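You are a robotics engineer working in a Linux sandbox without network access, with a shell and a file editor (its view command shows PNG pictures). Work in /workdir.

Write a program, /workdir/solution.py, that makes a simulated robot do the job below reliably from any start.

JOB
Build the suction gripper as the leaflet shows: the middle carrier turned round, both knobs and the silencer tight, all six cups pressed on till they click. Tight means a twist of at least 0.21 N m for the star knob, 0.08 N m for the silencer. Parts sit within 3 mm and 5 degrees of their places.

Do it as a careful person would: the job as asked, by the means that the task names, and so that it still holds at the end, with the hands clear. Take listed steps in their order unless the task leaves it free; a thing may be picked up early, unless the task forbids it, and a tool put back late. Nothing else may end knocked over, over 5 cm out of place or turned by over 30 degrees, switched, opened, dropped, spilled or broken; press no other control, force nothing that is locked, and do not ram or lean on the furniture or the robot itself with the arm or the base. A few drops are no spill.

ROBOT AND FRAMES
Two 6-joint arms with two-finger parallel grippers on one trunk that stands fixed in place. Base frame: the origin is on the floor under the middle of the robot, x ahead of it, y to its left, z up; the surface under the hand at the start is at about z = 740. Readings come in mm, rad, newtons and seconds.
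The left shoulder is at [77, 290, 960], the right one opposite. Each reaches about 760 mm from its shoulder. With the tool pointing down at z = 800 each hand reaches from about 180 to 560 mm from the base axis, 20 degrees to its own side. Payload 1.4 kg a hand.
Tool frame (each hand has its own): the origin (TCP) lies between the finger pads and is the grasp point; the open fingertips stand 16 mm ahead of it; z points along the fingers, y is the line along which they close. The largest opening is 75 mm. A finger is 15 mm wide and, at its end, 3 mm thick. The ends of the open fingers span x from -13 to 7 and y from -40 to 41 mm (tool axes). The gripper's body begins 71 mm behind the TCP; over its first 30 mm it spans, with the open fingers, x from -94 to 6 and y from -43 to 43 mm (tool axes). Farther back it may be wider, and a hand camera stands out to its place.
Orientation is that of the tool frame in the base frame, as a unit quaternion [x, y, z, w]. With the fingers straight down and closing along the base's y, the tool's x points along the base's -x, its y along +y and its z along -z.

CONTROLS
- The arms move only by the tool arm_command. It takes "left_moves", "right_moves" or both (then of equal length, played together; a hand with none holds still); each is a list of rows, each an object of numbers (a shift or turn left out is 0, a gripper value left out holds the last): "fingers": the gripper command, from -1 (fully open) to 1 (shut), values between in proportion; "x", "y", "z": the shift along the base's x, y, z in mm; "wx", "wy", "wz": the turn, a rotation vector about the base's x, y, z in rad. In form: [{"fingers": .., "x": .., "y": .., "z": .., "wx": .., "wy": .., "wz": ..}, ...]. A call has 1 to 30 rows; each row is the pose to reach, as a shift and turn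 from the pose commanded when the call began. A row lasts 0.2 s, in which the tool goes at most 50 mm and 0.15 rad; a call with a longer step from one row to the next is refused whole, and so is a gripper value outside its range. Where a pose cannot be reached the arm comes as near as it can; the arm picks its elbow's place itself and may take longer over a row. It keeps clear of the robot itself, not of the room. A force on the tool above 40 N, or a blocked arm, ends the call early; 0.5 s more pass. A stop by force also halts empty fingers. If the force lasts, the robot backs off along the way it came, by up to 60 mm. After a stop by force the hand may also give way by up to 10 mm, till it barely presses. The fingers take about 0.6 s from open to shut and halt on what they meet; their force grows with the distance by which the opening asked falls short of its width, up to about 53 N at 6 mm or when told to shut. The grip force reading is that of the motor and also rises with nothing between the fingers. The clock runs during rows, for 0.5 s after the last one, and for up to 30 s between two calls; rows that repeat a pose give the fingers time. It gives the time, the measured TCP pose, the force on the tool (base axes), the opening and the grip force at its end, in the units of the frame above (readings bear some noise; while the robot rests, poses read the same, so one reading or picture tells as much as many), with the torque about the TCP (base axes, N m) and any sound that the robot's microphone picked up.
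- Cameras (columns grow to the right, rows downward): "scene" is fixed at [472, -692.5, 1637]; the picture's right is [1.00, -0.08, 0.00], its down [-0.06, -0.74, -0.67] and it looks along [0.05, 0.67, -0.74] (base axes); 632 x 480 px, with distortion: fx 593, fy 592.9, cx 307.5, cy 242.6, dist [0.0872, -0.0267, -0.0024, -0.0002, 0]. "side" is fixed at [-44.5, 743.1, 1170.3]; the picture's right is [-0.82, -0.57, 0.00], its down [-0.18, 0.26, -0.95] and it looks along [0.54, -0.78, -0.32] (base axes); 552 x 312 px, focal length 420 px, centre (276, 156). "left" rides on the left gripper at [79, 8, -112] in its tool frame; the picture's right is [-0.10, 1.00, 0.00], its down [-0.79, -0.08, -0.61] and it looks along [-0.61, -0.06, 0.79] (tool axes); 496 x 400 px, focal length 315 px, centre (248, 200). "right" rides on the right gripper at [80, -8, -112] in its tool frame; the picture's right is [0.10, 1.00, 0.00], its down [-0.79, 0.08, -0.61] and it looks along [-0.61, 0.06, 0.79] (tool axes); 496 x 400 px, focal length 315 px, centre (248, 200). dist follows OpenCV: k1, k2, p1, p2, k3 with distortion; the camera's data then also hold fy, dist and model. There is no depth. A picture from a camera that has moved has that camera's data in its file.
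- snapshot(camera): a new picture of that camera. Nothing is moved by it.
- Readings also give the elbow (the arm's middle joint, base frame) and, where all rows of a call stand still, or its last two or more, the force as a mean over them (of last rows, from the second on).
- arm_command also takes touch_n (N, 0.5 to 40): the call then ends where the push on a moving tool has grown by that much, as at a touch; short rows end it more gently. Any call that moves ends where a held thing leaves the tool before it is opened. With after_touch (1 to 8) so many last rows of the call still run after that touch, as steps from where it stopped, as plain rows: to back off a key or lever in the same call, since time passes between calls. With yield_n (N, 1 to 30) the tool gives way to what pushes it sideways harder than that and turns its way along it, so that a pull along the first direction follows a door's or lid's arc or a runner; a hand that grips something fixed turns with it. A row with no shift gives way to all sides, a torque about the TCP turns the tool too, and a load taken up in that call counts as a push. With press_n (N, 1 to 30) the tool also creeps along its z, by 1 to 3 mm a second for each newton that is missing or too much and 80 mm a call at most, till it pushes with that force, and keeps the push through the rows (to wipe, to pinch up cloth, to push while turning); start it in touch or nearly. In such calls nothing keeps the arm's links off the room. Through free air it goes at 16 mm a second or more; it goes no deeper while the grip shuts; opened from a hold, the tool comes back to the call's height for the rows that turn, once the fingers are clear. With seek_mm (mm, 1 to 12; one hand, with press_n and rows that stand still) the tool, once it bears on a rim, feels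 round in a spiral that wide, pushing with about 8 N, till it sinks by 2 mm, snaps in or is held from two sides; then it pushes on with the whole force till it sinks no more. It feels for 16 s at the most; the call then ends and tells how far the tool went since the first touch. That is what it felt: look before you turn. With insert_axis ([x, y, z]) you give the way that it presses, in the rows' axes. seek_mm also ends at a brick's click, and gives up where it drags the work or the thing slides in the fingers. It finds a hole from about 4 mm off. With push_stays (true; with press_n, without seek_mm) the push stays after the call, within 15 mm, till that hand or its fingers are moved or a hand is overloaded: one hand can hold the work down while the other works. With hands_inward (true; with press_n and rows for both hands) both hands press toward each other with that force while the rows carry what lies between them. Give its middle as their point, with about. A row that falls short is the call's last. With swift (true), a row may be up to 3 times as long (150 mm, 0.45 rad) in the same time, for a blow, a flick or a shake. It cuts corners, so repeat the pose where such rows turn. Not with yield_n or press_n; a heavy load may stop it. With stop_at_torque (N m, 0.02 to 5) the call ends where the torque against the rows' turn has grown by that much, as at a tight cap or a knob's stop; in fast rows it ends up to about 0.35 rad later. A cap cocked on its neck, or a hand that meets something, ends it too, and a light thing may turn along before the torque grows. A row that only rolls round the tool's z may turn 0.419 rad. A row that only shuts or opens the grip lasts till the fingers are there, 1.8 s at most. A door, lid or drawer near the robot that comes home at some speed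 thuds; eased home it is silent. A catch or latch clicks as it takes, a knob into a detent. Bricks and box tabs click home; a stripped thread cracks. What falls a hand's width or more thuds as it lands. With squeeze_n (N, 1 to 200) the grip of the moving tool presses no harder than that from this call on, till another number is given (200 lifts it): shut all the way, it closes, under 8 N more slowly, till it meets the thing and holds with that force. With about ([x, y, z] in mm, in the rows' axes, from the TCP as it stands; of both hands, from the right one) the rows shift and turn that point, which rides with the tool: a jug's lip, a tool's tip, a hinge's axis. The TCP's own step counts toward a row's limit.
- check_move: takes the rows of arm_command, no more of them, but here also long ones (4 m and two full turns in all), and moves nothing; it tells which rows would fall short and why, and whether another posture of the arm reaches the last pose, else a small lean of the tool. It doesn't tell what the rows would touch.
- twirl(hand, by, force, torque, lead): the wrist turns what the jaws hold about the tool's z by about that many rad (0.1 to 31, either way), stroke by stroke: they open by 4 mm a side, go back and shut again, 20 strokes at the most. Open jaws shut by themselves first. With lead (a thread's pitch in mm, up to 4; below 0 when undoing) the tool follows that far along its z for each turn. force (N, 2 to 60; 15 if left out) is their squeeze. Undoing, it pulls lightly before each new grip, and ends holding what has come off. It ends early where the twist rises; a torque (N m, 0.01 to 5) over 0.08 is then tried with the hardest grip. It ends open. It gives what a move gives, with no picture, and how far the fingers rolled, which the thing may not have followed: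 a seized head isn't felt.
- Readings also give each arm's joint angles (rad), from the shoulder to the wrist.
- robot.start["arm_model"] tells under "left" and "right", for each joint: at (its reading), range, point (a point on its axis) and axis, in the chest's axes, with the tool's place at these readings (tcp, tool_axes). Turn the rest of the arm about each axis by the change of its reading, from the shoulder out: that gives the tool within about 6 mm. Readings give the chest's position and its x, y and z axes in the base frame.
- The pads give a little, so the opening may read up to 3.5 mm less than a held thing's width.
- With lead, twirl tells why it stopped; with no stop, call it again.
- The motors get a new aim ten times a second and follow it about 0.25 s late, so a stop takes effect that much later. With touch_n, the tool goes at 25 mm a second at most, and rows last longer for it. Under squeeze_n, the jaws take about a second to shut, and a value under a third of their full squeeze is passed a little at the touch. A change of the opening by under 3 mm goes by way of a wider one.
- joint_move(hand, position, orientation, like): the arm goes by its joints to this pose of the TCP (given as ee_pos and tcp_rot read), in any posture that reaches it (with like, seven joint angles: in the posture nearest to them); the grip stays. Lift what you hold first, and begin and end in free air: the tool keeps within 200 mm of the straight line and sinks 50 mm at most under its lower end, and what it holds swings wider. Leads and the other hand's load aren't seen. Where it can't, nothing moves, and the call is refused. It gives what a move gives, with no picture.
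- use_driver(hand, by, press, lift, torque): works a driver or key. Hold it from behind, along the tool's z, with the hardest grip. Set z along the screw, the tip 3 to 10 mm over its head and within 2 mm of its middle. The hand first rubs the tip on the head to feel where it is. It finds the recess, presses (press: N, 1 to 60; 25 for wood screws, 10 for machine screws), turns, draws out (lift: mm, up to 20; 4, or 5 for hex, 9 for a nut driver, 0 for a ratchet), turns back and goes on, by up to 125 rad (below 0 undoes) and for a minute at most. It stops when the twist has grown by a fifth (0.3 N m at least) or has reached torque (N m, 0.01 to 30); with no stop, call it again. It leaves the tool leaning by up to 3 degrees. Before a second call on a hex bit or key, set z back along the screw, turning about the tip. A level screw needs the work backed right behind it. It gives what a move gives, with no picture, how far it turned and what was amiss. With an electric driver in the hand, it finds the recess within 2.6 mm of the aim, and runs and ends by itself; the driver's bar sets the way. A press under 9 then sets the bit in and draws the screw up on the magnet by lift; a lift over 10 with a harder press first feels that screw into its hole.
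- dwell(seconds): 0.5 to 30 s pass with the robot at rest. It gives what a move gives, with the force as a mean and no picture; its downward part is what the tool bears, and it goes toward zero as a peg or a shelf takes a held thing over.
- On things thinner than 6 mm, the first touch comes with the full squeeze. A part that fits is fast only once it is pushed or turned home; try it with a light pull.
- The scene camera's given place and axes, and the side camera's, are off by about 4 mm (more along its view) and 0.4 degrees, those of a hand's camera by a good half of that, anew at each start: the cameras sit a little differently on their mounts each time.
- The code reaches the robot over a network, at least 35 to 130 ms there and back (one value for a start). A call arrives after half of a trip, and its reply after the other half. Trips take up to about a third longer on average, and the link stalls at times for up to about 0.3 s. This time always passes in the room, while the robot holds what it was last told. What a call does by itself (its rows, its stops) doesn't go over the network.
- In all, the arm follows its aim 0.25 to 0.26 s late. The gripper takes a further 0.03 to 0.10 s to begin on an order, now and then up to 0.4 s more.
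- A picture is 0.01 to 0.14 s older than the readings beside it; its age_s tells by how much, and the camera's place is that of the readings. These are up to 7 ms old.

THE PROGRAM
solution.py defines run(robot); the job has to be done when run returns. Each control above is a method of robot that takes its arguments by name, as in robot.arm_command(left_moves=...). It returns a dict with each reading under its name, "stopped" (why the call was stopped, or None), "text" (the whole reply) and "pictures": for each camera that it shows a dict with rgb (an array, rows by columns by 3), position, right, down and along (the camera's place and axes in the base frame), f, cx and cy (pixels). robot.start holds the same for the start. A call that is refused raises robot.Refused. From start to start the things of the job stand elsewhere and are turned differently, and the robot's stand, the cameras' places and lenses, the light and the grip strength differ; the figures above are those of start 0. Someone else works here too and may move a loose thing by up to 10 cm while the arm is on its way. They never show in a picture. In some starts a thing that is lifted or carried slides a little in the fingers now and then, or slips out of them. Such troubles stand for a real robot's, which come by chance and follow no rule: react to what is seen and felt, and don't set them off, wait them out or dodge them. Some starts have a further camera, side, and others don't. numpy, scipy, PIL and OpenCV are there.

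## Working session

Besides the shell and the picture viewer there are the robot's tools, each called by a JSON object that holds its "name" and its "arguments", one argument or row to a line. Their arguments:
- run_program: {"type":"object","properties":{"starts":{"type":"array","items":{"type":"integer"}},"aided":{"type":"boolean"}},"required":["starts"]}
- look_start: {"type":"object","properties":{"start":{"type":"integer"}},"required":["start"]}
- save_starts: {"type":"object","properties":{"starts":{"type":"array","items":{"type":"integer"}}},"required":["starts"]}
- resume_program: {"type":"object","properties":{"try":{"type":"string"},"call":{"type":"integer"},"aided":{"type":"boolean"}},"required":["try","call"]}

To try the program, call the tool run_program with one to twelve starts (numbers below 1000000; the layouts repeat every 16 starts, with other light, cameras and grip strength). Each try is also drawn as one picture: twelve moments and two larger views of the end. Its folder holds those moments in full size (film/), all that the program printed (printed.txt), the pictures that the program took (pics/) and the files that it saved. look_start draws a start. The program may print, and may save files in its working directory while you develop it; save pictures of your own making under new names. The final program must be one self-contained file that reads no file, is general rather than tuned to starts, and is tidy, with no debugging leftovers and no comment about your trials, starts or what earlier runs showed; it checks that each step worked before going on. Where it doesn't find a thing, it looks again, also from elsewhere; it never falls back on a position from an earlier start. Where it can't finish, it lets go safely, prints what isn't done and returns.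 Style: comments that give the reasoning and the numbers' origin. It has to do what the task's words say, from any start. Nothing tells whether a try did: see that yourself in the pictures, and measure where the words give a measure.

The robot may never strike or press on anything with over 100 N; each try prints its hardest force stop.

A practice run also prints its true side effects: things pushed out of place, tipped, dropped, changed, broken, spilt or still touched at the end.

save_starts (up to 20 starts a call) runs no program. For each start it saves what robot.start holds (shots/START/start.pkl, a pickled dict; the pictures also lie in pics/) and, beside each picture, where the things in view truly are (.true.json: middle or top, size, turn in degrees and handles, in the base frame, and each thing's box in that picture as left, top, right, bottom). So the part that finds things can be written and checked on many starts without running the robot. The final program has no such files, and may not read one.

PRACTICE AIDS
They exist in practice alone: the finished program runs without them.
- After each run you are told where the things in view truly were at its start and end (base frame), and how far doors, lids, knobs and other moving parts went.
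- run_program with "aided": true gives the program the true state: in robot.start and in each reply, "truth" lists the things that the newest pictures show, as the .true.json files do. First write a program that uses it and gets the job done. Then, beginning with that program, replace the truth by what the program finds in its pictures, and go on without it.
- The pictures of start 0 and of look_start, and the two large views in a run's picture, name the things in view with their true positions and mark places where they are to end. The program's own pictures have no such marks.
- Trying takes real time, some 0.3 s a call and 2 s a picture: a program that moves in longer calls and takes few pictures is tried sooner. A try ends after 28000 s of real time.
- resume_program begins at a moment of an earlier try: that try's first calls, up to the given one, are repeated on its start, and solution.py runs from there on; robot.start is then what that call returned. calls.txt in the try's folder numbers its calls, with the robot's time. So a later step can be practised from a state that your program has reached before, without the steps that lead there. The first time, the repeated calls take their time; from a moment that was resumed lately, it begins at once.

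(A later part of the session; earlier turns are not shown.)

```bash
cd /workdir; sed -n 1,500p solution.py
```

```text
"""Builds the suction gripper of the leaflet: carriers, clamp bar, star knobs, silencer and cups.

The arms are soft and their readings are off by several degrees, so nothing is placed by readings alone.
Outline models of the parts are fitted to the hand cameras' pictures, the bolted-down base serves as the
calibration target, and the last millimetre of each joint is found by touch.

Lengths are in mm, angles in rad, forces in N. A pose is a 4 x 4 matrix.
"""
import contextlib
import functools
import itertools

import cv2
import numpy as np
from scipy.spatial.transform import Rotation

DEG = np.pi / 180
UP = np.array([0., 0., 1.])


# ---------------------------------------------------------------- poses

def rot(axis, angle):
    """Rotation about the x (0), y (1) or z (2) axis."""
    c, s = np.cos(angle), np.sin(angle)
    i, j = (axis + 1) % 3, (axis + 2) % 3
    R = np.eye(3)
    R[i, i], R[i, j], R[j, i], R[j, j] = c, -s, s, c
    return R


def frame(R=np.eye(3), p=(0, 0, 0)):
    T = np.eye(4)
    T[:3, :3], T[:3, 3] = R, p
    return T


def flat(x, y, z, yaw=0.):
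    return frame(rot(2, yaw), (x, y, z))


def from_axes(axes, p):
    """Pose from three axes that are given with few decimals, so not quite square."""
    return frame(Rotation.from_matrix(np.transpose(axes)).as_matrix(), p)


def inv(T):
    return frame(T[:3, :3].T, -T[:3, :3].T @ T[:3, 3])


def apply(T, X):
    return np.asarray(X) @ T[:3, :3].T + T[:3, 3]


def moved(T, shift):
    return frame(T[:3, :3], T[:3, 3] + shift)


def nudge(T, d):
    """T shifted by d[:3] and turned about its own origin by the rotation vector d[3:]."""
    return frame(Rotation.from_rotvec(d[3:]).as_matrix() @ T[:3, :3], T[:3, 3] + d[:3])


def gap(A, B):
    """The nudge that takes B to A."""
    return np.r_[A[:3, 3] - B[:3, 3], Rotation.from_matrix(A[:3, :3] @ B[:3, :3].T).as_rotvec()]


def yaw_of(T):
    return np.arctan2(T[1, 0] - T[0, 1], T[0, 0] + T[1, 1])


def turned(T, point, angle):
    """T turned about the vertical through the point."""
    return flat(*point, angle) @ moved(T, -point)


def heading_of(T):
    return np.arctan2(-T[0, 1], T[1, 1])


def wrap(angle, period=2 * np.pi):
    return (angle + period / 2) % period - period / 2


def norm(v):
    return np.linalg.norm(v, axis=-1)


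def trust(mm, degrees, axes=np.eye(3)):
    """Information matrix of a pose that is known to so many mm and degrees (one number or one per axis)."""
    both = np.kron(np.eye(2), axes)
    return both @ np.diag(np.r_[np.ones(3) * mm, np.ones(3) * degrees * DEG] ** -2.) @ both.T


DOWN = np.diag([-1., 1., -1.])


def hand(heading=0., lean=0., side=0.):
    """Tool orientation: fingers down, leaning so that they point toward the heading, tilted to one side."""
    return rot(2, heading) @ rot(0, side) @ rot(1, -lean) @ DOWN


# ---------------------------------------------------------------- shapes

def ring(x0, x1, y0, y1, z):
    return np.array([[x0, y0, z], [x1, y0, z], [x1, y1, z], [x0, y1, z]], float)


def box(x0, x1, y0, y1, z0, z1):
    return [(ring(x0, x1, y0, y1, z0), ring(x0, x1, y0, y1, z1))]


def lathe(x, y, *profile, n=24):
    """Cone frustums through the (radius, height) points of the profile; a radius may vary round the rim."""
    a = np.arange(n) * 2 * np.pi / n
    grow = np.cos(np.pi / n) ** -.67        # the polygon then has the circle's mean radius
    rings = [np.c_[x + r * grow * np.cos(a), y + r * grow * np.sin(a), np.full(n, z)] for r, z in profile]
    return [(lo, hi) for lo, hi in zip(rings, rings[1:]) if hi[0, 2] > lo[0, 2]]


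def spot(x, y, r, z, facing=1):
    """A circle drawn on a level face that looks up (1) or down (-1)."""
    return [lathe(x, y, (r, z), (r, z + .01))[0][::facing]]


def patch(a, b, c, d, step):
    """Points about a step apart on the quadrangle with the opposite sides a-b and c-d."""
    u, v = ((np.arange(n) + .5) / n for n in (int(norm(a - b) / step) + 1, int(norm(a - c) / step) + 1))
    u, v = u[:, None, None], v[None, :, None]
    return ((a * u + b * (1 - u)) * v + (c * u + d * (1 - u)) * (1 - v)).reshape(-1, 3)


class Shape:
    """A union of convex solids, each spanned by a lower and an upper ring of corners.

    The solids are given by colour. Those named 'unseen' hide what is behind them and are in the way,
    but their edges are too faint or too rough to fit to; 'lines' have edges but no sure colour; a 'bevel' is
    rounded, so only its rim shows. Wires are bare edges. On a smooth shape the shading makes inner edges
    wander, so only its silhouette and its spots count.
    """
    FACES = 26      # 24 sides and two ends at most

    def __init__(self, wires=(), smooth=False, **coloured):
        self.solids = [solid for solids in coloured.values() for solid in solids]
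        self.colours = [colour for colour, solids in coloured.items() for _ in solids]
        self.planes = np.zeros((len(self.solids), self.FACES, 4))
        self.planes[:, :, 3] = 1e9
        self.balls = np.zeros((len(self.solids), 4))
        self.wires, self.smooth, self.samples = wires, smooth, None
        corners, edges, k = [], [np.zeros((0, 5), int)], 0
        for s, (lo, hi) in enumerate(self.solids):
            n = len(lo)
            i, j, one = np.arange(n), (np.arange(n) + 1) % n, np.ones(n, int)
            both = np.vstack([lo, hi])
            middle = both.mean(0)
            N = np.vstack([np.cross(hi[j] - lo, hi - lo[j]), np.cross(lo, lo[j]).sum(0), np.cross(hi, hi[j]).sum(0)])
            C = np.vstack([(lo + lo[j] + hi + hi[j]) / 4, lo.mean(0), hi.mean(0)])
            N *= (np.sign(((C - middle) * N).sum(1)) / norm(N))[:, None]
            self.planes[s, :n + 2] = np.c_[N, (N * C).sum(1)]
            self.balls[s] = np.r_[middle, norm(both - middle).max()]
            if self.colours[s] != 'unseen':
                # An edge is: two corners, the two faces that meet there, and whether it is a sharp one.
                thin, bevel = norm(hi[0] - lo[0]) < .02, self.colours[s] == 'bevel'
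                f, sharp = self.FACES * s, one * (thin or not (smooth or bevel))
                edges.append(np.c_[k + n + i, k + n + j, f + i, (f + n + 1) * one, sharp])
                if not thin:
                    edges.append(np.c_[k + j, k + n + j, f + i, f + j, sharp * (n == 4)])
                if not (thin or bevel or any(np.array_equal(lo, top) for _, top in self.solids)):
                    edges.append(np.c_[k + i, k + j, f + i, (f + n) * one, sharp])
            corners.append(both)
            k += 2 * n
        for wire in wires:
            i, one = k + np.arange(len(wire) - 1), np.ones(len(wire) - 1, int)
            edges.append(np.c_[i, i + 1, -one, -one, one])
            corners.append(wire)
            k += len(wire)
        self.corners, self.edges = np.vstack(corners), np.vstack(edges)
        self.half = np.ptp(self.corners, axis=0) / 2
        self.middle = self.corners.min(0) + self.half

    def skin(self):
        """Points at most 5 mm apart all over the surface, and the colour at each."""
        if self.samples is None:
            points, colours = [], []
            for (lo, hi), colour in zip(self.solids, self.colours):
                n = len(lo)
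                quads = [(lo[i], lo[i - 1], hi[i], hi[i - 1]) for i in range(0, n, 1 + n // 20)]
                quads += [end[[0, n // 4, 3 * n // 4, n // 2]] for end in (lo, hi)]
                points.append(np.vstack([patch(*quad, 5.) for quad in quads]))
                colours += [colour] * len(points[-1])
            self.samples = np.vstack(points), np.array(colours)
        return self.samples

    def hides(self, eye, X, margin):
        """For each point, whether the shape (grown by the margin) cuts the line of sight to it."""
        length = norm(X - eye)
        ray, centre = (X - eye) / length[:, None], self.balls[:, :3] - eye
        along, radius = ray @ centre.T, self.balls[:, 3] + 2 * abs(margin)
        i, s = np.nonzero((norm(centre) ** 2 - along ** 2 < radius ** 2) & (along - radius < length[:, None]))
        P = self.planes[s]
        slope = np.einsum('kfj,kj->kf', P[:, :, :3], ray[i])
        t = (P[:, :, 3] + margin - P[:, :, :3] @ eye) / np.where(abs(slope) < 1e-9, 1e-9, slope)
        enter, leave = np.where(slope < -1e-9, t, -1e9).max(1), np.where(slope < -1e-9, 1e9, t).min(1)
        hidden = np.zeros(len(X), bool)
        hidden[i[(enter < leave) & (enter < length[i]) & (leave > 0)]] = True
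        return hidden

    def distance(self, X, most):
        """How far the nearest of the points stays outside the shape (never overrated), up to `most`."""
        X = X[(abs(X - self.middle) < self.half + most).all(1)]
        for (lo, hi), planes, ball in zip(self.solids, self.planes, self.balls):
            near = X[((X - ball[:3]) ** 2) @ np.ones(3) < (ball[3] + most) ** 2]
            if len(near):
                most = min(most, (planes[:len(lo) + 2, :3] @ near.T - planes[:len(lo) + 2, 3:]).max(0).min())
        return most


def grounded(T, corners):
    """T raised or lowered till the lowest of these corners is at height 0."""
    return moved(T, -UP * apply(T, corners)[:, 2].min())


def joined(*parts):
    """One shape made of several, each given with its pose."""
    coloured = {}
    for shape, T in parts:
        for (lo, hi), colour in zip(shape.solids, shape.colours):
            coloured.setdefault(colour, []).append((apply(T, lo), apply(T, hi)))
    return Shape([apply(T, wire) for shape, T in parts for wire in shape.wires], all(shape.smooth for shape, _ in parts), **coloured)


# All sizes below were measured on the parts in hand camera pictures, to about 0.3 mm.
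# The base's frame lies on top of its plate, x toward the ejector; a part's frame lies under its middle.
TABLE, PLATE = 740., 800.           # heights of the mat and of the base's plate
SLOT, PIN, PIN_TOP = 50.57, 21., 10.8       # the pairs of pins stand at y = 0, +-SLOT and x = +-PIN
STUD, STUD_TOP = 90.07, 40.9
NIPPLE, NIPPLE_TOP = 97.65, 7.3
CARRIER_TOP, STEM = 16., 39.        # the tall stem stands at x = STEM, the short one opposite
BAR_TOP, BOARD_TOP = 12., 10.

POSTS = ([(x, y, 2.95, PIN_TOP) for y in (-SLOT, 0, SLOT) for x in (-PIN, PIN)]
         + [(0, y, 3.83, STUD_TOP) for y in (-STUD, STUD)])
LABEL = np.array([[-51.9, y, z] for y, z in ((-45.2, -4.6), (45.2, -4.6), (45.2, -16.75), (-45.2, -16.75), (-45.2, -4.6))])
BASE = Shape(
    wires=[LABEL],
    pale=box(-51.8, 51.6, -104.7, 104.7, -19.15, -.9),
    dark=box(51.6, 111.3, -12.35, 12.35, -23.4, -.75) + [s for y in (-SLOT, 0, SLOT) for s in spot(0, y, 7.5, 0)]
    + [s for x, y, r, top in POSTS for s in lathe(x, y, (r, 0), (r, top - .95), n=12)],
    brass=lathe(NIPPLE, 0, (4.55, -.75), (4.55, NIPPLE_TOP - .95)),
    bevel=[(ring(-51.8, 51.6, -104.7, 104.7, -.9), ring(-51.2, 51., -104.1, 104.1, 0))]
    + [s for x, y, r, top in POSTS + [(NIPPLE, 0, 4.55, NIPPLE_TOP)] for s in lathe(x, y, (r, top - .95), (r - .95, top), n=12)],
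    unseen=box(-56, 56, -56, 56, TABLE - PLATE, -52) + box(-25, 25, -25, 25, -52, -18) + box(63, 83, -36, 0, -21, -3))
CARRIER = Shape(
    grey=box(-50, 50, -11, 11, 0, CARRIER_TOP) + spot(-PIN, 0, 3.3, CARRIER_TOP) + spot(PIN, 0, 3.3, CARRIER_TOP),
    brass=lathe(-STEM, 0, (6.7, 20), (6.7, 25.6), (3.55, 25.6), (3.55, 32.6), n=16)
    + lathe(STEM, 0, (5.3, 20), (5.3, 43.6), (2.45, 43.6), (2.45, 50.5), n=16),
    unseen=[s for x in (-STEM, STEM) for s in lathe(x, 0, (8.5, CARRIER_TOP), (8.5, 20), n=12)])
BAR = Shape(red=box(-103.2, 103.2, -8.85, 8.85, .2, 11.8), lines=spot(-STUD, 0, 5.8, 11.8) + spot(STUD, 0, 5.8, 11.8))
FITTED_BAR = Shape(unseen=box(-104, 104, -10, 10, 0, BAR_TOP))      # it has 1.5 mm of play, so it is no landmark
STAR = np.tile([16.9, 15.7, 14.15, 15.7], 6)
KNOB = Shape(smooth=True, brass=spot(0, 0, 6.38, 22.3) + spot(0, 0, 6.38, .01, -1),
             dark=lathe(0, 0, (8.9, .25), (8.9, 9.15), (STAR, 9.15), (STAR, 21.25))
             + spot(0, 0, 4.23, 22.31) + spot(0, 0, 4.23, 0, -1),
             bevel=lathe(0, 0, (STAR, 21.25), (STAR - .4, 21.5)))
SILENCER = Shape(smooth=True, dark=lathe(0, 0, (11.52, 0), (11.52, 9.95)) + spot(0, 0, 10.94, 9.95),
                 pale=lathe(0, 0, (10.94, 9.95), (10.94, 43.56), (10.02, 44.73)))
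LARGE_CUP = Shape(smooth=True, blue=lathe(
    0, 0, (7.45, .64), (7.45, 9.5), (12.77, 11.23), (13.43, 13.33), (9.91, 17.87), (13.56, 23.66)))
SMALL_CUP = Shape(smooth=True, orange=lathe(
    0, 0, (6.06, .38), (6.06, 8.32), (8.8, 9.91), (9.44, 11.52), (7.08, 14.83), (9.52, 18.87)))
BOARD_PIECE = Shape(unseen=lathe(0, 0, (34, -BOARD_TOP), (34, 0)))      # the part of the peg board under one cup
# The leaflet is an A3 sheet that leans back by 30 degrees; its frame lies in the middle of its lower edge.
LEAFLET = Shape(unseen=[(ring(0, 250, -210, 210, 0), ring(149, 150, -210, 210, 257))],
                wires=[np.array([[0, -210, 0], [0, 210, 0], [149, 210, 257], [149, -210, 257], [0, -210, 0.]])])

# The hand cameras in their tool frames, and the rim of a finger as they see it (y from the pad outward).
MOUNT = {side: from_axes([[-.097 * s, .9952, 0], [-.787, -.077 * s, -.612], [-.609, -.06 * s, .7908]], [79.5, 7.8 * s, -111.4])
         for side, s in (('left', 1), ('right', -1))}
FINGER_RIM = np.array([[5.78, 23.96, -51.66], [5.7, 7.69, -12.5], [5.54, 2.7, 15.62], [4.69, 0, 15.42],
                       [-7.12, -.34, 12.72], [-45.84, 1.36, -29.31]])
# Cuts through a finger: z, the x of its back edge, its thickness. Its front edge runs straight at x = 5.7.
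FINGER_CUTS = [(-66, -90, 24), (-52, -90, 24), (-40, -56, 17), (-12.5, -31, 7.7), (15.6, -5, 2.7)]


@functools.cache
def gripper(opening):
    """The hand in its tool frame, without and with its camera: body, motor and the two wedge-shaped fingers."""
    solids = box(-94, 6, -43, 43, -100, -62) + box(-74, -14, -30, 30, -190, -100)
    for side in (-1, 1):
        cuts = [ring(back, 5.7, side * opening / 2, side * (opening / 2 + thick), z) for z, back, thick in FINGER_CUTS]
        solids += zip(cuts, cuts[1:])
    return Shape(unseen=solids), Shape(unseen=solids + box(70, 103, -19, 19, -137, -105))

# ---------------------------------------------------------------- pictures

MAT = np.array([96., 124., 105.])       # the mat's colour where the base's plate looks plain grey


class Fit:
    """A pose found in a picture: its information matrix, and how many of the outline's points lie on edges."""

    def __init__(self, pose, information=np.zeros((6, 6)), hits=0, points=0):
        self.pose, self.information, self.hits, self.score = pose, information, hits, 0.
        self.share = hits / max(points, 1)
        self.merit = self.share * hits ** .3        # a good share counts for more the longer the outline is


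class View:
    """A picture and the pose of its camera. `cover` lists (shape, pose) of what is known to block the sight."""
    PAD = 100

    def __init__(self, picture, pose=None, cover=()):
        self.rgb = picture['rgb']
        self.size = np.array(self.rgb.shape[1::-1])
        self.pose = from_axes([picture[k] for k in ('right', 'down', 'along')], picture['position']) if pose is None else pose
        self.f = np.array([picture['f'], picture.get('fy', picture['f'])])
        self.c = np.array([picture['cx'], picture['cy']]) - .5
        self.dist = np.array(picture.get('dist', np.zeros(5)), float)
        self.cover = list(cover)
        self.smooth = cv2.GaussianBlur(self.rgb.astype(np.float32), (0, 0), .6)
        self.gx, self.gy = cv2.Scharr(self.smooth, -1, 1, 0) / 32, cv2.Scharr(self.smooth, -1, 0, 1) / 32
        self.responses, self.masks = {}, None

    def project(self, X):
        P = apply(inv(self.pose), X)
        x, y = (P[..., i] / np.maximum(P[..., 2], 5.) for i in (0, 1))
        k1, k2, p1, p2, k3 = self.dist
        r = np.minimum(x * x + y * y, 1.)
        return np.stack([x * k + 2 * p1 * x * y + p2 * (r + 2 * x * x),
                         y * k + 2 * p2 * x * y + p1 * (r + 2 * y * y)], -1) * self.f + self.c

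    def on_level(self, pixel, z):
        """The point at height z that shows at this pixel."""
        K = np.array([[self.f[0], 0, self.c[0]], [0, self.f[1], self.c[1]], [0, 0, 1]])
        ray = self.pose[:3, :3] @ np.r_[cv2.undistortPoints(np.array([[pixel]], float), K, self.dist).ravel(), 1]
        return self.pose[:3, 3] + ray * (z - self.pose[2, 3]) / min(ray[2], -.01)

    def visible(self, shape, T, X, others, bare=False):
        """Which of the shape's points X show; `bare` asks as if the picture had no rim and nothing in front."""
        W, eye = apply(T, X), self.pose[:3, 3]
        uv = self.project(W)
        ok = (((uv > 3) & (uv < self.size - 4)).all(1) & (apply(inv(self.pose), W)[:, 2] > 20)) | bare
        blockers = [] if bare else [(s, U, 1.) for s, U in self.cover] + [(s, U, .3) for s, U in others]
        for blocker, U, margin in [(shape, T, -.08)] + blockers:
            ok[ok] = ~blocker.hides(apply(inv(U), eye), apply(inv(U), W[ok]), margin)
        return ok

    def outline(self, shape, T, others, spacing=2., bare=False):
        """Visible points on the shape's rims and sharp edges, some pixels apart, and the edges' directions."""
        planes, eye = shape.planes.reshape(-1, 4), apply(inv(T), self.pose[:3, 3])
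        front = np.r_[planes[:, :3] @ eye > planes[:, 3], True]
        a, b, f, g, sharp = shape.edges.T
        keep = (front[f] != front[g]) | (front[f] & (sharp > 0))
        A, B = shape.corners[a[keep]], shape.corners[b[keep]]
        length = np.minimum(norm(self.project(apply(T, A)) - self.project(apply(T, B))), 900) + 1e-9
        end = np.cumsum(length)
        along = np.arange(spacing / 2, end[-1], spacing)
        e = np.searchsorted(end, along)
        X = B[e] + (A - B)[e] * ((end[e] - along) / length[e])[:, None]
        ok = self.visible(shape, T, X, others, bare)
        if shape.smooth:
            ok[ok] = (sharp[keep][e[ok]] > 0) | ~shape.hides(eye, 2 * X[ok] - eye, -.08)
        D = (A - B)[e[ok]]
        return X[ok], D / norm(D)[:, None]

    def normals(self, T, X, D):
        uv = self.project(apply(T, X))
        t = self.project(apply(T, X + .1 * D)) - uv
        return uv, np.c_[t[:, 1], -t[:, 0]] / (norm(t)[:, None] + 1e-12)

    def nearest_edges(self, uv, n, reach):
        """Along each normal: the offset and the contrast of the likeliest edge that runs the right way."""
        s = np.arange(-np.ceil(2 * reach) - 1, np.ceil(2 * reach) + 2) / 2
        line = (uv[:, None] + s[:, None] * n[:, None]).astype(np.float32)
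        gx, gy = (cv2.remap(g, line, None, cv2.INTER_CUBIC) for g in (self.gx, self.gy))
        nx, ny = n[:, 0, None, None], n[:, 1, None, None]
        across, askew = norm(gx * nx + gy * ny), norm(gx * ny - gy * nx)
        before, here, after = across[:, :-2], across[:, 1:-1], across[:, 2:]
        peak = (here >= before) & (here > after) & (here > 4) & (askew[:, 1:-1] < .6 * here)    # grain stays under 4
        offset = s[1:-1] + peak * .25 * (before - after) / np.minimum(before + after - 2 * here, -1e-6)
        score = peak * np.sqrt(here) * np.exp(-1.5 * (offset / reach) ** 2)
        best = np.arange(len(uv)), score.argmax(1)
        # Light bleeds over an edge, which shifts it toward its dark side: by 0.6 pixels between black and white.
        beside = uv[:, None] + (offset[best][:, None] + [-1.7, 1.7])[:, :, None] * n[:, None]
        a, b = (cv2.remap(self.smooth, beside.astype(np.float32), None, cv2.INTER_LINEAR) + 4).transpose(1, 0, 2)
        bleed = .6 * ((b - a) ** 3 / (b + a)).sum(1) / (((b - a) ** 2).sum(1) + 1e-6)
        return offset[best] + bleed, here[best] * (score[best] > 0)

    def fit(self, shape, T, information, others=(), prior=None, reaches=(5, 4, 3, 2, 1.5, 1.5)):
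        """Pulls the outline onto the picture's edges by robust least squares, with a prior on the pose."""
        prior = T if prior is None else prior
        for k, reach in enumerate(reaches):
            if k % 2 == 0:
                X, D = self.outline(shape, T, others)
                if len(X) < 8:
                    return Fit(T)
            uv, n = self.normals(T, X, D)
            offset, contrast = self.nearest_edges(uv, n, reach)
            goal = uv + offset[:, None] * n
            for _ in range(4):
                W = apply(T, X)
                P = apply(inv(self.pose), W)
                miss = ((goal - self.project(W)) * n).sum(1)
                m = n * self.f / P[:, 2:]
                pull = np.c_[m, -(m * P[:, :2]).sum(1) / P[:, 2]] @ self.pose[:3, :3].T
                J = np.c_[pull, np.cross(W - T[:3, 3], pull)]
                weight = contrast / (contrast + 15) / (1 + (miss / (.3 * reach)) ** 2) / .6 ** 2
                H = J.T @ (J * weight[:, None])
                T = nudge(T, np.linalg.solve(H + information, J.T @ (weight * miss) + information @ gap(prior, T)))
        return Fit(T, H, int(((contrast > 0) & (abs(miss) < .8)).sum()), len(X))

    def response(self, slack):
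        """For eight directions, how clear an edge lies within `slack` pixels of each pixel."""
        if slack not in self.responses:
            maps = []
            for angle in np.arange(8) * np.pi / 8:
                c, s = float(np.cos(angle)), float(np.sin(angle))
                m = np.maximum(norm(self.gx * c + self.gy * s) - norm(self.gx * s - self.gy * c) - 2, 0)
                m = cv2.dilate(m / (m + 12), cv2.getStructuringElement(cv2.MORPH_ELLIPSE, (2 * slack + 1,) * 2))
                maps.append(np.pad(cv2.GaussianBlur(m, (0, 0), 1 + slack / 3), self.PAD))
            self.responses[slack] = maps
        return self.responses[slack]

    def lookups(self, T, X, D, slack):
        """For each point of an outline: the map of the edges that run its way, and its column and row there."""
        maps, (uv, n) = self.response(slack), self.normals(T, X, D)
        ways = np.round(np.arctan2(n[:, 1], n[:, 0]) * 8 / np.pi).astype(int) % 8
        return [(maps[way], u, v) for (u, v), way in zip(np.round(uv).astype(int) + self.PAD, ways)]

    def lengthwise(self, shape, T, others):
        """Shifts a bar along itself till its holes and ends lie on edges, since its long edges fit anywhere."""
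        def worth(T):
            X, D = self.outline(shape, T, others)
            across = abs(D[:, 0]) < .999
            return sum(edges[v, u] - .2 for edges, u, v in self.lookups(T, X[across], D[across], 1))    # grain stays under 0.2

        return max((T @ flat(x, 0, 0) for x in sorted(range(-27, 28), key=abs)), key=worth)

    def search(self, shape, guesses, reach, information, others=(), slack=3, keep=4, prior=None):
        """Slides each guess's outline over the picture by up to `reach` mm, then fits the best few."""
        reach = int(min(self.PAD, reach * self.f[0] / norm(apply(guesses[0], shape.middle) - self.pose[:3, 3])))
        stride, slid = 1 + (slack > 1), []
        for T in guesses:
            X, D = self.outline(shape, T, others, spacing=max(2., slack + 1.))
            if len(X) < 8:
                continue
            total = sum(edges[v - reach:v + reach + 1:stride, u - reach:u + reach + 1:stride]
                        for edges, u, v in self.lookups(T, X, D, slack))
            pixels = np.array(np.unravel_index(total.argmax(), total.shape))[::-1] * stride - reach
            depth = apply(inv(self.pose) @ T, X.mean(0))[2]
            slid.append((total.max() / len(X) ** .8, moved(T, self.pose[:3, :2] @ (pixels / self.f * depth)), T))
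        slid.sort(key=lambda s: -s[0])
        reaches = (2 * slack + 2, slack + 3, slack + 2, 3, 2, 2, 1.5, 1.5)
        fits = [self.fit(shape, T, information, others, guess if prior is None else prior, reaches) for _, T, guess in slid[:keep]]
        best = max(fits, key=lambda f: f.merit, default=Fit(guesses[0]))
        if best.hits and shape.half[0] > 8 * shape.half[1]:
            best = self.fit(shape, self.lengthwise(shape, best.pose, others), information, others, prior)
        return best

    def mask(self, colour):
        """Pixels of a colour, after the mat's green has been used to take out the camera's colour cast."""
        if self.masks is None:
            h, s, v = cv2.split(cv2.cvtColor(self.smooth, cv2.COLOR_RGB2HSV))
            green = (h > 90) & (h < 195) & (s > .15) & (v > 50)
            mat = np.median(self.smooth[green], 0) if green.mean() > .02 else MAT
            even = (self.smooth * (MAT / mat)).astype(np.float32)
            h, s, v = cv2.split(cv2.cvtColor(even, cv2.COLOR_RGB2HSV))
            greenness = np.log(even + 3) @ [-.5, 1, -.5]        # 0.21 on the mat, 0 on grey
            grey = ((greenness < .11) & (s < .3)) | (v < 55)
            self.masks = dict(
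                brass=(h > 28) & (h < 70) & (s > .27) & (v > 55),
                red=((h < 12) | (h > 335)) & (s > np.where(v > 190, .25, .45)) & (v > 30),      # it glares pink
                orange=(h > 4) & (h < 28) & (s > .45) & (v > 50),
                blue=(h > 200) & (h < 240) & (s > .45) & (v > 40),
                grey=grey, pale=grey & (v > 115), dark=grey & (v < 150))
        return self.masks[colour]

    def paint(self, shape, T, others=(), quick=False):
        """How well the picture has the shape's colours where it should, from 0 to 1."""
        X, colours = (a[::3 if quick else 1] for a in shape.skin())
        ok = ~np.isin(colours, ('unseen', 'lines', 'bevel'))
        ok[ok] = self.visible(shape, T, X[ok], others)
        u, v = np.round(self.project(apply(T, X[ok]))).astype(int).T
        agree = [self.mask(c)[v, u][colours[ok] == c] for c in set(colours[ok])]
        weights = [len(a) ** .5 for a in agree]
        return np.average([a.mean() for a in agree], weights=weights) if agree else 0.

    def blobs(self, colour, others, z, smallest, largest):
        """The middles (pixels) of the patches of a colour, beside what is known, whose area in mm2 at height z is in range."""
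        mask = self.mask(colour).astype(np.uint8)
        for shape, T in others:
            for solid in shape.solids:
                cv2.fillConvexPoly(mask, cv2.convexHull(np.round(self.project(apply(T, np.vstack(solid)))).astype(np.int32)), 0)
        _, _, stats, middles = cv2.connectedComponentsWithStats(mask)
        found = []
        for pixels, middle in zip(stats[1:, cv2.CC_STAT_AREA], middles[1:]):
            point = self.on_level(middle, z)
            if pixels > 2 and smallest < pixels * (apply(inv(self.pose), point)[2] / self.f[0]) ** 2 < largest:
```

```bash
cd /workdir; sed -n 501,1010p solution.py
```

```text
                found.append(middle)
        return found


# ---------------------------------------------------------------- finding parts

class Kind:
    """What is known of a sort of part.

    marks:  (colour, point) of the patches that give it away in a picture
    period: the turn about its z after which it looks the same; 0 for a round part
    width:  what the fingers span when they hold it
    grip:   the height at which the pads' middle belongs; the fingertips reach 8.5 mm lower
    level:  the height that it stands on
    """

    def __init__(self, name, count, shape, marks, period, width, grip, level=TABLE):
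        self.name, self.count, self.shape, self.marks = name, count, shape, marks
        self.period, self.width, self.grip, self.level = period, width, grip, level
        self.round, self.opening = period < np.pi, width + 14       # 7 mm to spare on each side
        self.upright, self.ways = self, [self]      # ways: standing, and each way of lying

    def yaws(self):
        return np.arange(0, self.period - .01, 10 * DEG) if self.period else [0]

    def variants(self, T):
        """Poses round T to start fits from: a fit does not find by itself how a star is spun."""
        return [T @ flat(0, 0, 0, a * DEG) for a in ((0, -20, 20) if self.round and self.period else (0,))]


class Fallen(Kind):
    """A way in which a dropped part comes to lie. Its frame is on the mat, under the point where it is gripped.

    tilt:   degrees about an axis, after a spin about the part's own z
    leeway: how many degrees short of standing it may be let go, and still tips the right way
    """

    def __init__(self, kind, tilt, point, width, leeway, spin=0, axis=1):
        R = rot(axis, tilt * DEG) @ rot(2, spin * DEG)
        self.inner = T = grounded(frame(R, -R @ point), kind.shape.corners)
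        period = kind.period if tilt == 180 or axis == 0 else 2 * np.pi
        super().__init__(kind.name, 0, joined((kind.shape, T)), [(c, apply(T, p)) for c, p in kind.marks],
                         period, width, max(12.5, apply(T, point)[2]))
        # The wrist leans through a quarter turn at most, so what stands on its head is first laid on its side.
        self.upright, self.axis, self.turn, self.leeway = kind, axis, -min(tilt, 90), leeway
        kind.ways.append(self)


CARRIERS = Kind('cup carrier', 3, CARRIER, [('brass', (STEM, 0, 33)), ('brass', (-STEM, 0, 25))], 2 * np.pi, 22, 11.5)
BARS = Kind('clamp bar', 1, BAR, [('red', (x, 0, 8)) for x in (0, -40, 40)], np.pi, 18, 10.5)
KNOBS = Kind('star knob', 2, KNOB, [('dark', (0, 0, 15)), ('brass', (0, 0, 22))], np.pi / 3, 34, 15)
SILENCERS = Kind('silencer', 1, SILENCER, [('pale', (0, 0, 29))], 0, 22.4, 34)
LARGE_CUPS = Kind('large suction cup', 3, LARGE_CUP, [('blue', (0, 0, 16))], 0, 27, 16, TABLE + BOARD_TOP)
SMALL_CUPS = Kind('small suction cup', 3, SMALL_CUP, [('orange', (0, 0, 12))], 0, 18.6, 13, TABLE + BOARD_TOP)
CUPS = LARGE_CUPS, SMALL_CUPS
KINDS = [BARS, CARRIERS, LARGE_CUPS, SMALL_CUPS, KNOBS, SILENCERS]
# A carrier is taken by its tall stem. A knob or a cup lies on two of its rims, which gives the tilts.
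FALLEN = ([Fallen(CARRIERS, 90, (STEM, 0, 33), 10.6, 20, spin) for spin in (-90, 90)]
          + [Fallen(BARS, 90, (0, 5, 6), BAR_TOP, 45, axis=0)]
          + [Fallen(kind, tilt, (0, 0, z), kind.width, 25 if tilt == 180 else 15, 30) for kind, z, tilts in (
              (KNOBS, 15, (58, 90, 180)), (SILENCERS, 24, (90, 180)),
              (LARGE_CUPS, 13, (63, 90, 180)), (SMALL_CUPS, 11, (72, 90, 180))) for tilt in tilts])
AREAS = dict(brass=(15, 700), red=(500, 9000), dark=(400, 3000), pale=(400, 2200), blue=(200, 1400), orange=(80, 800))


def judged(view, shape, fit, others):
    """Gives the fit its score: edges and colours have to agree, and a fair part of the thing has to show."""
    whole = len(view.outline(shape, fit.pose, (), bare=True)[0])
    fit.score = fit.share * view.paint(shape, fit.pose, others) * min(1., fit.hits / max(.35 * whole, 30))
    return fit


def candidates(view, kind, others, z_error):
    """Fits the kind's shape to each patch of colour that may belong to such a part."""
    for colour in sorted({c for c, _ in kind.marks}):
        marks = [np.array(p, float) for c, p in kind.marks if c == colour]
        for pixel in view.blobs(colour, others, kind.level + marks[0][2], *AREAS[colour]):
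            spots = [view.on_level(pixel, kind.level + mark[2]) for mark in marks]
            if not (210 < spots[0][0] < 780 and abs(spots[0][1]) < 500):        # the mat
                continue
            guesses = [flat(*(at - rot(2, yaw) @ mark), yaw) for at, mark in zip(spots, marks) for yaw in kind.yaws()]
            paints = np.array([view.paint(kind.shape, T, quick=True) for T in guesses])
            best = [guesses[i] for i in np.argsort(-paints)[:24] if paints[i] > .3]
            if best:
                slack = 1 if norm(spots[0] - view.pose[:3, 3]) > 400 else 2
                fit = view.search(kind.shape, best, 12., trust((20, 20, z_error), (.3, .3, 20)), others, slack)
                yield judged(view, kind.shape, fit, others)


class Thing:
    def __init__(self, kind, pose, score=1.):
        self.kind, self.pose, self.score = kind, pose, score
        self.doubtful = False   # whether it takes a close look to tell how it lies
        self.state = 'loose'    # or 'held', 'mounted', or 'joined' once it counts as a piece of the base's shape

    @property
    def shape(self):
        return self.kind.shape

    def middle(self):
        return apply(self.pose, self.shape.middle)

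    def apart(self, other):
        points = apply(inv(self.pose) @ other.pose, other.shape.skin()[0])
        return norm(self.middle() - other.middle()) > self.kind.upright.width and self.shape.distance(points, 0) > -3


def detect(view, ways, others, z_error, least=.4):
    """Every part that the picture shows in one of these ways, the clearest first."""
    found = [Thing(way, fit.pose, fit.score) for way in ways for fit in candidates(view, way, others, z_error)]
    kept = []
    for thing in sorted(found, key=lambda t: -t.score):
        if thing.score > least and all(thing.apart(other) for other in kept):
            kept.append(thing)
    return kept


# ---------------------------------------------------------------- arms

class Setback(Exception):
    """A step has not worked out. Whoever catches this looks again and has another go."""


class Linkage:
    """An arm's kinematics in closed form: swing, shoulder, elbow, wrist pitch, wrist tilt, roll.

    The angles count from an upright, straight arm; lengths and limits come from the robot's own model.
    """

    def __init__(self, start, side):
        model, used = start['arm_model'][side], [0, 1, 3, 4, 5, 6]      # the model's third joint is a dummy
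        point = np.array(model['point'])[used] + start['chest position']
        axis = np.array(model['axis'])[used]
        tool = from_axes(model['tool_axes'], np.add(model['tcp'], start['chest position']))
        wrist = point[4] + axis[4] * ((point[5] - point[4]) @ axis[4])
        self.foot = np.r_[point[0, :2], point[1, 2]]
        self.out = norm(point[1] - self.foot)
        self.upper, self.fore, self.drop = norm(np.diff(np.vstack([point[1:4], wrist]), axis=0))
        self.wrist = apply(inv(tool), wrist)
        self.home = self.ik(tool)
        sense = np.sign((self.jacobian(self.home)[3:].T * axis).sum(1))
        leeway = (np.array(model['range']) - np.array(model['at'])[:, None])[used]
        self.limits = np.sort(self.home[:, None] + sense[:, None] * leeway, axis=1).T

    def fk(self, q):
        pitch = np.cumsum(q[1:4])
        length = np.array([self.upper, self.fore, -self.drop])
        R = rot(2, q[0]) @ rot(1, pitch[2]) @ rot(0, q[4]) @ rot(2, q[5]) @ DOWN
        wrist = self.foot + rot(2, q[0]) @ [self.out + length @ np.sin(pitch), 0, length @ np.cos(pitch)]
        return frame(R, wrist - R @ self.wrist)

    def ik(self, T):
        """Joint angles with the elbow up; out of reach, the elbow comes out as 0."""
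        x, y, z = apply(T, self.wrist) - self.foot
        swing = np.arctan2(y, x)
        R = rot(2, -swing) @ T[:3, :3] @ DOWN
        pitch, tilt, roll = np.arctan2(R[0, 2], R[2, 2]), -np.arcsin(R[1, 2]), np.arctan2(R[1, 0], R[1, 1])
        r, h = np.hypot(x, y) - self.out + self.drop * np.sin(pitch), z + self.drop * np.cos(pitch)
        c = (r * r + h * h - self.upper ** 2 - self.fore ** 2) / (2 * self.upper * self.fore)
        elbow = np.arccos(min(max(c, -1), 1))
        shoulder = np.arctan2(r, h) - np.arctan2(self.fore * np.sin(elbow), self.upper + self.fore * np.cos(elbow))
        return np.array([swing, shoulder, elbow, pitch - shoulder - elbow, tilt, roll])

    def jacobian(self, q):
        T = self.fk(q)
        return np.array([gap(self.fk(q + d), T) for d in np.eye(6) * 1e-5]).T * 1e5


class Arm:
    """One arm with its camera. Poses are true ones, as far as the calibration knows; q is what the motors read."""
    # Measured on the robot: how far each joint trails its aim when it moves, and how hard it pulls (N mm per rad).
    FRICTION = np.array([3.5, 18, 11, 11, 8, 7]) * 1e-3
    STIFFNESS = np.array([80, 80, 80, 10, 10, 10]) * 1e3
    SLACK = np.array([.5, 1.5, .8, 1., 1.5, 3]) * 1e-3      # a joint is left alone for less: about 0.3 mm sideways

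    def __init__(self, robot, side):
        self.robot, self.side, self.links = robot, side, Linkage(robot.start, side)
        self.error = np.zeros(9)        # what the six joints' readings lack, and a shift of the whole arm
        self.sightings, self.mount = [], MOUNT[side]
        self.load = None        # the thing in the fingers
        self.gripped = self.hold = None     # its pose in the tool frame: as it was gripped, and as it was last seen
        self.parked = self.clicked = False
        self.read(robot.start)
        self.aim = self.q       # where the motors are aimed, less the sag

    def read(self, reply):
        self.reply, self.opening = reply, reply[self.side + '_gripper_width']
        R = Rotation.from_quat(reply[self.side + '_tcp_rot']).as_matrix()
        self.q = self.links.ik(frame(R, reply[self.side + '_ee_pos']))
        self.clicked |= any(sound in reply.get('text', '') for sound in ('snap', 'click'))

    def pose(self, q=None, error=None):
        error = self.error if error is None else error
        return moved(self.links.fk((self.q if q is None else q) + error[:6]), error[6:])

    def joints(self, T):
        return self.links.ik(moved(T, -self.error[6:])) - self.error[:6]

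    def outward(self, point):
        """The heading from the shoulder to a point."""
        return np.arctan2(*(point - self.links.foot - self.error[6:])[1::-1])

    def strain(self, T):
        """0 for an easy pose, growing as the elbow straightens or a joint nears its stop; infinite out of reach."""
        q = self.joints(T)
        elbow = min(q[2], q[2] + self.error[2])
        room = min((q - self.links.limits[0]).min(), (self.links.limits[1] - q).min()) - abs(self.error[5])
        # A straighter arm takes seconds to come to rest; one that is folded more brings its camera against itself.
        if not .4 < elbow < 2.45 or room < .04 or T[0, 3] < 450 and self.meets_stand(q):
            return np.inf
        return 10 * max(0, .7 - elbow) + 10 * max(0, .2 - room)

    def meets_stand(self, q):
        """Whether camera, wrist or fingers come nearer to the edge of the robot's stand than its controller allows."""
        X = apply(self.links.fk(q), [[90, 0, -120], self.links.wrist, [0, 0, -40]])
        return (norm(np.maximum(X[:, ::2] - (155, 880), 0)) < (35, 55, 80)).any()

    # -------- seeing

    def look(self):
        picture = self.robot.snapshot(camera=self.side)['pictures'][self.side]
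        return View(picture, self.pose() @ self.mount, [(gripper(round(self.opening))[0], self.pose())])

    def find_mount(self):
        """Where the camera really sits, from the outline of the open fingers."""
        view = self.look()
        view.pose, view.cover = MOUNT[self.side], []
        fingers = Shape(wires=[(FINGER_RIM + [0, self.opening / 2, 0]) * [1, s, 1] for s in (-1, 1)])
        guesses = [frame(p=view.pose[:3, 2] * d) for d in (-5, -2.5, 0, 2.5, 5)]
        fit = view.search(fingers, guesses, 7., trust(3, .15), slack=1, prior=np.eye(4))
        if fit.share > .4:
            self.mount = inv(fit.pose) @ MOUNT[self.side]

    def learn(self, fit, true_pose):
        """Refits the arm's errors to all sightings of the base so far."""
        spread = np.linalg.inv(fit.information + trust(50, 20)) + np.linalg.inv(trust(.7, .25))     # the gears have play
        self.sightings.append((self.q, inv(self.pose()) @ fit.pose, np.linalg.cholesky(np.linalg.inv(spread)).T))
        # The joints' zeros are off by up to some degrees, but so that the hand is about right at the home pose.
        at_home = self.links.jacobian(self.links.home * [0, 1, 1, 1, 1, 1])[:3]

        def misses(error):
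            seen = [weight @ gap(self.pose(q, error) @ seen, true_pose) for q, seen, weight in self.sightings]
            return np.concatenate(seen + [error[:6] / [.01, .02, .02, .07, .04, .04], (error[6:] + at_home @ error[:6]) / 12])

        for _ in range(4):
            miss = misses(self.error)
            J = np.array([misses(self.error + d) - miss for d in np.eye(9) * 1e-5]).T * 1e5
            self.error = self.error - np.linalg.lstsq(J, miss, rcond=None)[0]

    # -------- moving

    def play(self, aims, opening=None, **options):
        """Sends the joint aims, one row each, and more rows where a step would be too long for one."""
        rows = [self.aim]
        for aim in aims:
            step = gap(self.links.fk(aim), self.links.fk(rows[-1]))
            bend = abs(aim[2] - rows[-1][2]) / max(aim[2], .4)      # a nearly straight arm lags far behind a quick elbow
            n = int(max(norm(step[:3]) / 45, norm(step[3:]) / .14, bend / .1)) + 1
            rows += list(np.linspace(rows[-1], aim, n + 1)[1:])
        rows += rows[-1:] * (3 if rows[-1][2] < .55 else 0)
        self.parked = False
        for first in range(1, len(rows), 30):
            start = self.links.fk(self.aim)
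            moves = [dict(zip(('x', 'y', 'z', 'wx', 'wy', 'wz'), gap(self.links.fk(q), start).tolist()))
                     for q in rows[first:first + 30]]
            if opening is not None:
                moves[0]['fingers'] = float(np.clip(1 - opening / 37.5, -1, 1))
            self.read(self.robot.arm_command(**{self.side + '_moves': moves}, **options))
            self.aim = self.q if self.reply['stopped'] else rows[first:first + 30][-1]
            if self.reply['stopped']:
                raise Setback('the %s arm was stopped: %s' % (self.side, self.reply['stopped']))

    def leading(self, path):
        """Aims for the path's joint angles, each joint aimed ahead by as much as it trails; and where they end."""
        at, aims = self.q, []
        aim = np.clip(self.aim, at - self.FRICTION, at + self.FRICTION)
        for q in path:
            moves = abs(q - at) > self.SLACK
            aim = np.where(moves, q + self.FRICTION * np.sign(q - at), aim)
            at = np.where(moves, q, at)
            aims.append(aim)
        return aims, at

    def follow(self, path, rest=1, free=True, **options):
        """Goes through the joint angles of the path. In free air, what it ends short by mends the reckoning."""
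        aims, end = self.leading(path)
        self.play(aims + aims[-1:] * rest, **options)
        if free:
            short = end - self.q
            self.aim = self.aim - short + np.clip(short, -.012, .012) / 2       # small misses are half chance

    def line(self, T, step, start=None):
        """Joint angles along the straight way to T, up to `step` mm apart and closer toward the ends."""
        start = self.pose() if start is None else start
        way = gap(T, start)
        return [self.joints(nudge(start, s * way)) for s in eased(max(norm(way[:3]), 300 * norm(way[3:])) / step)]

    def go(self, T, step=10., **options):
        self.follow(self.line(T, step), **options)

    def settle(self, T, tolerance):
        """Goes to T again, twice at most, while the hand rests farther off than the tolerance."""
        for _ in range(2):
            if norm(gap(self.pose(), T)[:3]) > tolerance:
                self.go(T)

    def arc_to(self, T, point):
        """The turns of the shoulder and the three wrist joints that bring a point of the tool to its place at T."""
        J, here = self.links.jacobian(self.q + self.error[:6]), self.pose()
        J[:3] += np.cross(J[3:].T, here[:3, :3] @ point).T
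        step = np.zeros(6)
        step[[1, 3, 4, 5]] = np.linalg.solve(J[np.ix_([0, 1, 2, 5], [1, 3, 4, 5])],
                                             np.r_[apply(T, point) - apply(here, point), gap(T, here)[5]])
        return step

    def trim(self, T, point, roll):
        """Lines the tool up so that the shoulder alone will take it to T.

        With all joints at work the hand lands 1 to 2 mm off, since they jerk each other out of their friction.
        The light wrist joints alone place it to about 0.4 mm.
        """
        way = np.zeros(6)
        for _ in range(8):
            step = self.arc_to(T, point)
            moves = abs(step) > [1, 1, 1, .0018, .0022, .005 if roll else 1]
            if not moves.any():
                break
            again = self.aim + step + .1 * self.FRICTION * way
            afresh = self.q + step + .7 * self.FRICTION * np.sign(step)
            aim = np.where(moves, np.where(np.sign(step) == way, again, afresh), self.aim)
            way = np.where(moves, np.sign(step), way)
            self.play([(self.aim + aim) / 2, aim])

    def dip(self, T, point, beyond):
        """Lowers the tool by the shoulder alone to T and so many mm beyond."""
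        lever = norm(self.pose()[:2, 3] - self.links.foot[:2])
        turn = max(0, self.arc_to(T, point)[1] + beyond / lever)
        still = self.q + np.clip(self.aim - self.q, -self.FRICTION / 3, self.FRICTION / 3)      # or they would be jerked along
        aims = [np.r_[still[0], self.q[1] + self.FRICTION[1] + s * turn, still[2:]] for s in eased(turn * lever / 2.5)]
        self.play([np.r_[still[0], self.aim[1], still[2:]]] + aims + aims[-1:])

    def giving(self, q, point):
        """How far each joint gives way per newton with which a point of the tool bears down."""
        J = self.links.jacobian(q + self.error[:6])
        return -(J[2] + np.cross(J[3:].T, self.pose(q)[:3, :3] @ point)[:, 2]) / self.STIFFNESS

    def bear(self, T, point, force):
        """Bears straight down toward T. A plain aim below T would bend the soft wrist and push sideways too."""
        q = self.joints(T)
        give = force * self.giving(q, point)
        aim = q + give + self.FRICTION * np.clip((q + give - self.q) / self.FRICTION, -1, 1)
        rows = 4 + int(norm(gap(self.links.fk(aim), self.links.fk(self.aim))[:3]) / 6)
        self.play(list(np.linspace(self.aim, aim, rows + 1)[1:]) + [aim])

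    def twist(self, T, axis, start, end, push=0.):
        """Turns the tool, as T turned about the vertical through a point, and gives the clockwise twist in N m."""
        path = [self.joints(turned(T, axis, a)) for a in np.linspace(start, end, int(abs(end - start) / .11) + 2)[1:]]
        foot = apply(inv(T), axis)
        aims = [aim + push * self.giving(q, foot) for aim, q in zip(self.leading(path)[0], path)]
        self.play(aims + aims[-1:])
        return self.reply[self.side + '_ft_torque'][2]

    def relax(self):
        """Takes all pressure off the hand."""
        self.play([(self.aim + self.q) / 2, self.q])

    def open(self, opening):
        self.play([self.aim], opening)

    def grip(self, kind, force=200):
        """Shuts the fingers; 200 N means as hard as they can. The pads give, so the reading falls short of the width."""
        self.play([self.aim], 0, squeeze_n=force)
        if not self.holds(kind):
            raise Setback('the fingers have missed the %s' % kind.name)

    def holds(self, kind):
        return kind.width - 7 < self.opening < kind.width + 3


def eased(steps):
    """Shares of a way, from just after 0 to 1, that start and end at half the mean speed."""
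    s = np.linspace(0, 1, int(1.3 * steps) + 2)[1:]
    return .5 * s + .25 * (1 - np.cos(np.pi * s))


# ---------------------------------------------------------------- the bench, and ways to take a thing from it

PADS = np.array([0, 0, 8.])     # the middle of the finger pads in the tool frame
HOVER, CLOSE = 70., 22.         # how far back from a grasp the hand stops to look


def backed(T, distance):
    return moved(T, -distance * T[:3, 2])


def body_height(T):
    """The height of the lowest point of the hand, its fingers apart."""
    corners = gripper(75)[1].corners
    return apply(T, corners[corners[:, 2] < -60])[:, 2].min()


def leaving(kind, hold, pose=np.eye(4)):
    """The tool pose that lays a held part down in this pose, turned about the pads where the hand would hit the mat."""
    corners = np.vstack([apply(hold, kind.shape.corners), gripper(round(kind.width))[1].corners])
    poses = [(abs(a), grounded(pose @ inv(hold) @ frame(rot(1, a * DEG), PADS) @ frame(p=-PADS), corners)) for a in range(-90, 91, 5)]
    return min(poses, key=lambda way: way[0] + 50 * max(0, 8 - body_height(way[1])))[1]


class Grasp:
    """The tool's pose in a part's frame: while the fingers close, and once the part has settled against the pads."""

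    def __init__(self, kind, heading, lean, side=0., along=0.):
        self.heading, self.lean, self.side, self.along = heading, lean, side, along
        # Only a bar that is held 25 mm short of its middle shows its near hole to the camera.
        point = rot(2, heading) @ [along - 25 * (kind.upright is BARS), 0, kind.grip]
        # A round part has no front, and the pads turn a star till each meets two lobes: it is held as at heading 0.
        self.closing, self.holding = (frame(R, point - R @ PADS)
                                      for R in (hand(heading, lean, side), hand(0 if kind.round else heading, lean)))
        # A lean near 20 degrees sets the wedge-shaped fingers upright and keeps the camera high.
        self.cost = ((lean / DEG - 20) / 20) ** 2 + (side / DEG / 7) ** 2 + abs(along) / 8


@functools.cache
def grasps(kind):
    bar = kind.upright is BARS
    headings = np.arange(0, 360, 180 if not kind.round else 10 if kind.period else 20) * DEG
    leans = np.arange(-30, 50, 5) * DEG
    # Tilted to the side by more than 14 degrees, the upper finger would pass over the flat bar.
    sides = (np.arange(-20, 21, 10) if kind.round else np.arange(-14, 15, 7) if bar else np.arange(-28, 29, 7)) * DEG
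    alongs = [0, -20, 25, -45, 50, 75, 95] if bar else [0, -12, 12] if kind is CARRIERS else [0]
    return sorted((Grasp(kind, *way) for way in itertools.product(headings, leans, sides, alongs)), key=lambda g: g.cost)


class Bench:
    """What stands where, and how much room that leaves the hand."""

    def __init__(self):
        self.base, self.leaflet, self.assembly, self.things = None, None, BASE, []
        self.pegs = []          # where cups have been seen standing: that much of the peg board is known
        self.upset = set()      # the kinds of which a part has been lost, and so may have fallen over

    def loose(self, kind=None):
        return [t for t in self.things if t.state == 'loose' and kind in (None, t.kind.upright)]

    def lacks(self, kind):
        return sum(t.kind.upright is kind for t in self.things) < kind.count

    def forget(self, thing):
        self.things.remove(thing)
        self.upset.add(thing.kind.upright)

    def join(self, slot):
        shape = FITTED_BAR if slot.kind is BARS else slot.kind.shape
        self.assembly, slot.thing.state = joined((self.assembly, np.eye(4)), (shape, slot.pose)), 'joined'

    def solids(self, but=None, states=('loose', 'mounted')):
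        return [(self.assembly, self.base)] + [(t.shape, t.pose) for t in self.things if t.state in states and t is not but]

    def points(self, but=None):
        """Points all over what is in the way. The board is not in the way of taking a thing that stands on it."""
        pegs = [] if but and self.level(but.middle()) > TABLE else self.pegs
        solids = self.solids(but) + [(BOARD_PIECE, flat(*peg, TABLE + BOARD_TOP)) for peg in pegs]
        return np.vstack([apply(T, shape.skin()[0]) for shape, T in solids])

    def level(self, point):
        """The height of what lies under a point: the mat, or the peg board, which reaches 24 mm beyond its pegs."""
        on_board = self.pegs and cv2.pointPolygonTest(cv2.convexHull(np.float32(self.pegs)), point[:2].tolist(), True) > -24
        return TABLE + BOARD_TOP * bool(on_board)

    def hidden(self, thing, pose, camera):
        """The share of a thing at this pose that other things hide from a camera."""
        X = apply(pose, thing.shape.skin()[0][::7])
        return np.any([shape.hides(apply(inv(T), camera[:3, 3]), apply(inv(T), X), 2.) for shape, T in self.solids(thing)], 0).mean()

    def clearance(self, shape, T, points, most):
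        """The least distance, up to `most`, from a shape to the points and to the leaflet."""
        most = shape.distance(apply(inv(T), points), most)
        return most if self.leaflet is None else LEAFLET.distance(apply(inv(self.leaflet) @ T, shape.corners), most)

    def room(self, T, opening, points, most, load=None, hold=None):
        """The same for the hand and its load; but for the fingers, the hand has to keep off the mat too."""
        most = self.clearance(gripper(round(opening))[1], T, points, min(most, body_height(T) - TABLE))
        return self.clearance(load.shape, T @ hold, points, most) if load else most

    def crowding(self, T, opening, points, upright=False):
        """The cost of a grasp pose's nearness to other things, on the way in too; infinite under 2 mm."""
        way_in = [moved(T, UP * d) if upright else backed(T, d) for d in (0, 15, 35, HOVER)]
        room = 12.
        for U in way_in:
            room = self.room(U, opening, points, room)
            if room < 2:
                return np.inf
        return (12 - room) ** 2 / 12

    def way(self, arm, T):
        """Joint angles that take the arm to T: up, over and down, no higher than is needed for 20 mm of room."""
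        points, here, ways = self.points(), arm.pose(), []
        for level in (0, 860, 890, 920, 950, 980):
            rise, fall = (self.raised(arm, U, level) for U in (here, T))
            a, b = arm.joints(rise), arm.joints(fall)
            over = [a + s * (b - a) for s in eased(max(abs(b - a) / [.08, .08, .1, .13, .13, .14]))]
            poses = [arm.pose(q) for q in np.linspace(a, b, 3 * len(over))]
            room = min(20, min(U[2, 3] for U in poses) - TABLE - 40)
            for U in poses:
                room = self.room(U, arm.opening, points, room, arm.load, arm.hold)
            ways.append((room, (arm.line(rise, 30) if rise is not here else []) + over
                         + (arm.line(T, 25, fall) if fall is not T else [])))
            if room >= 20:
                break
        return max(ways, key=lambda way: way[0])[1]
```

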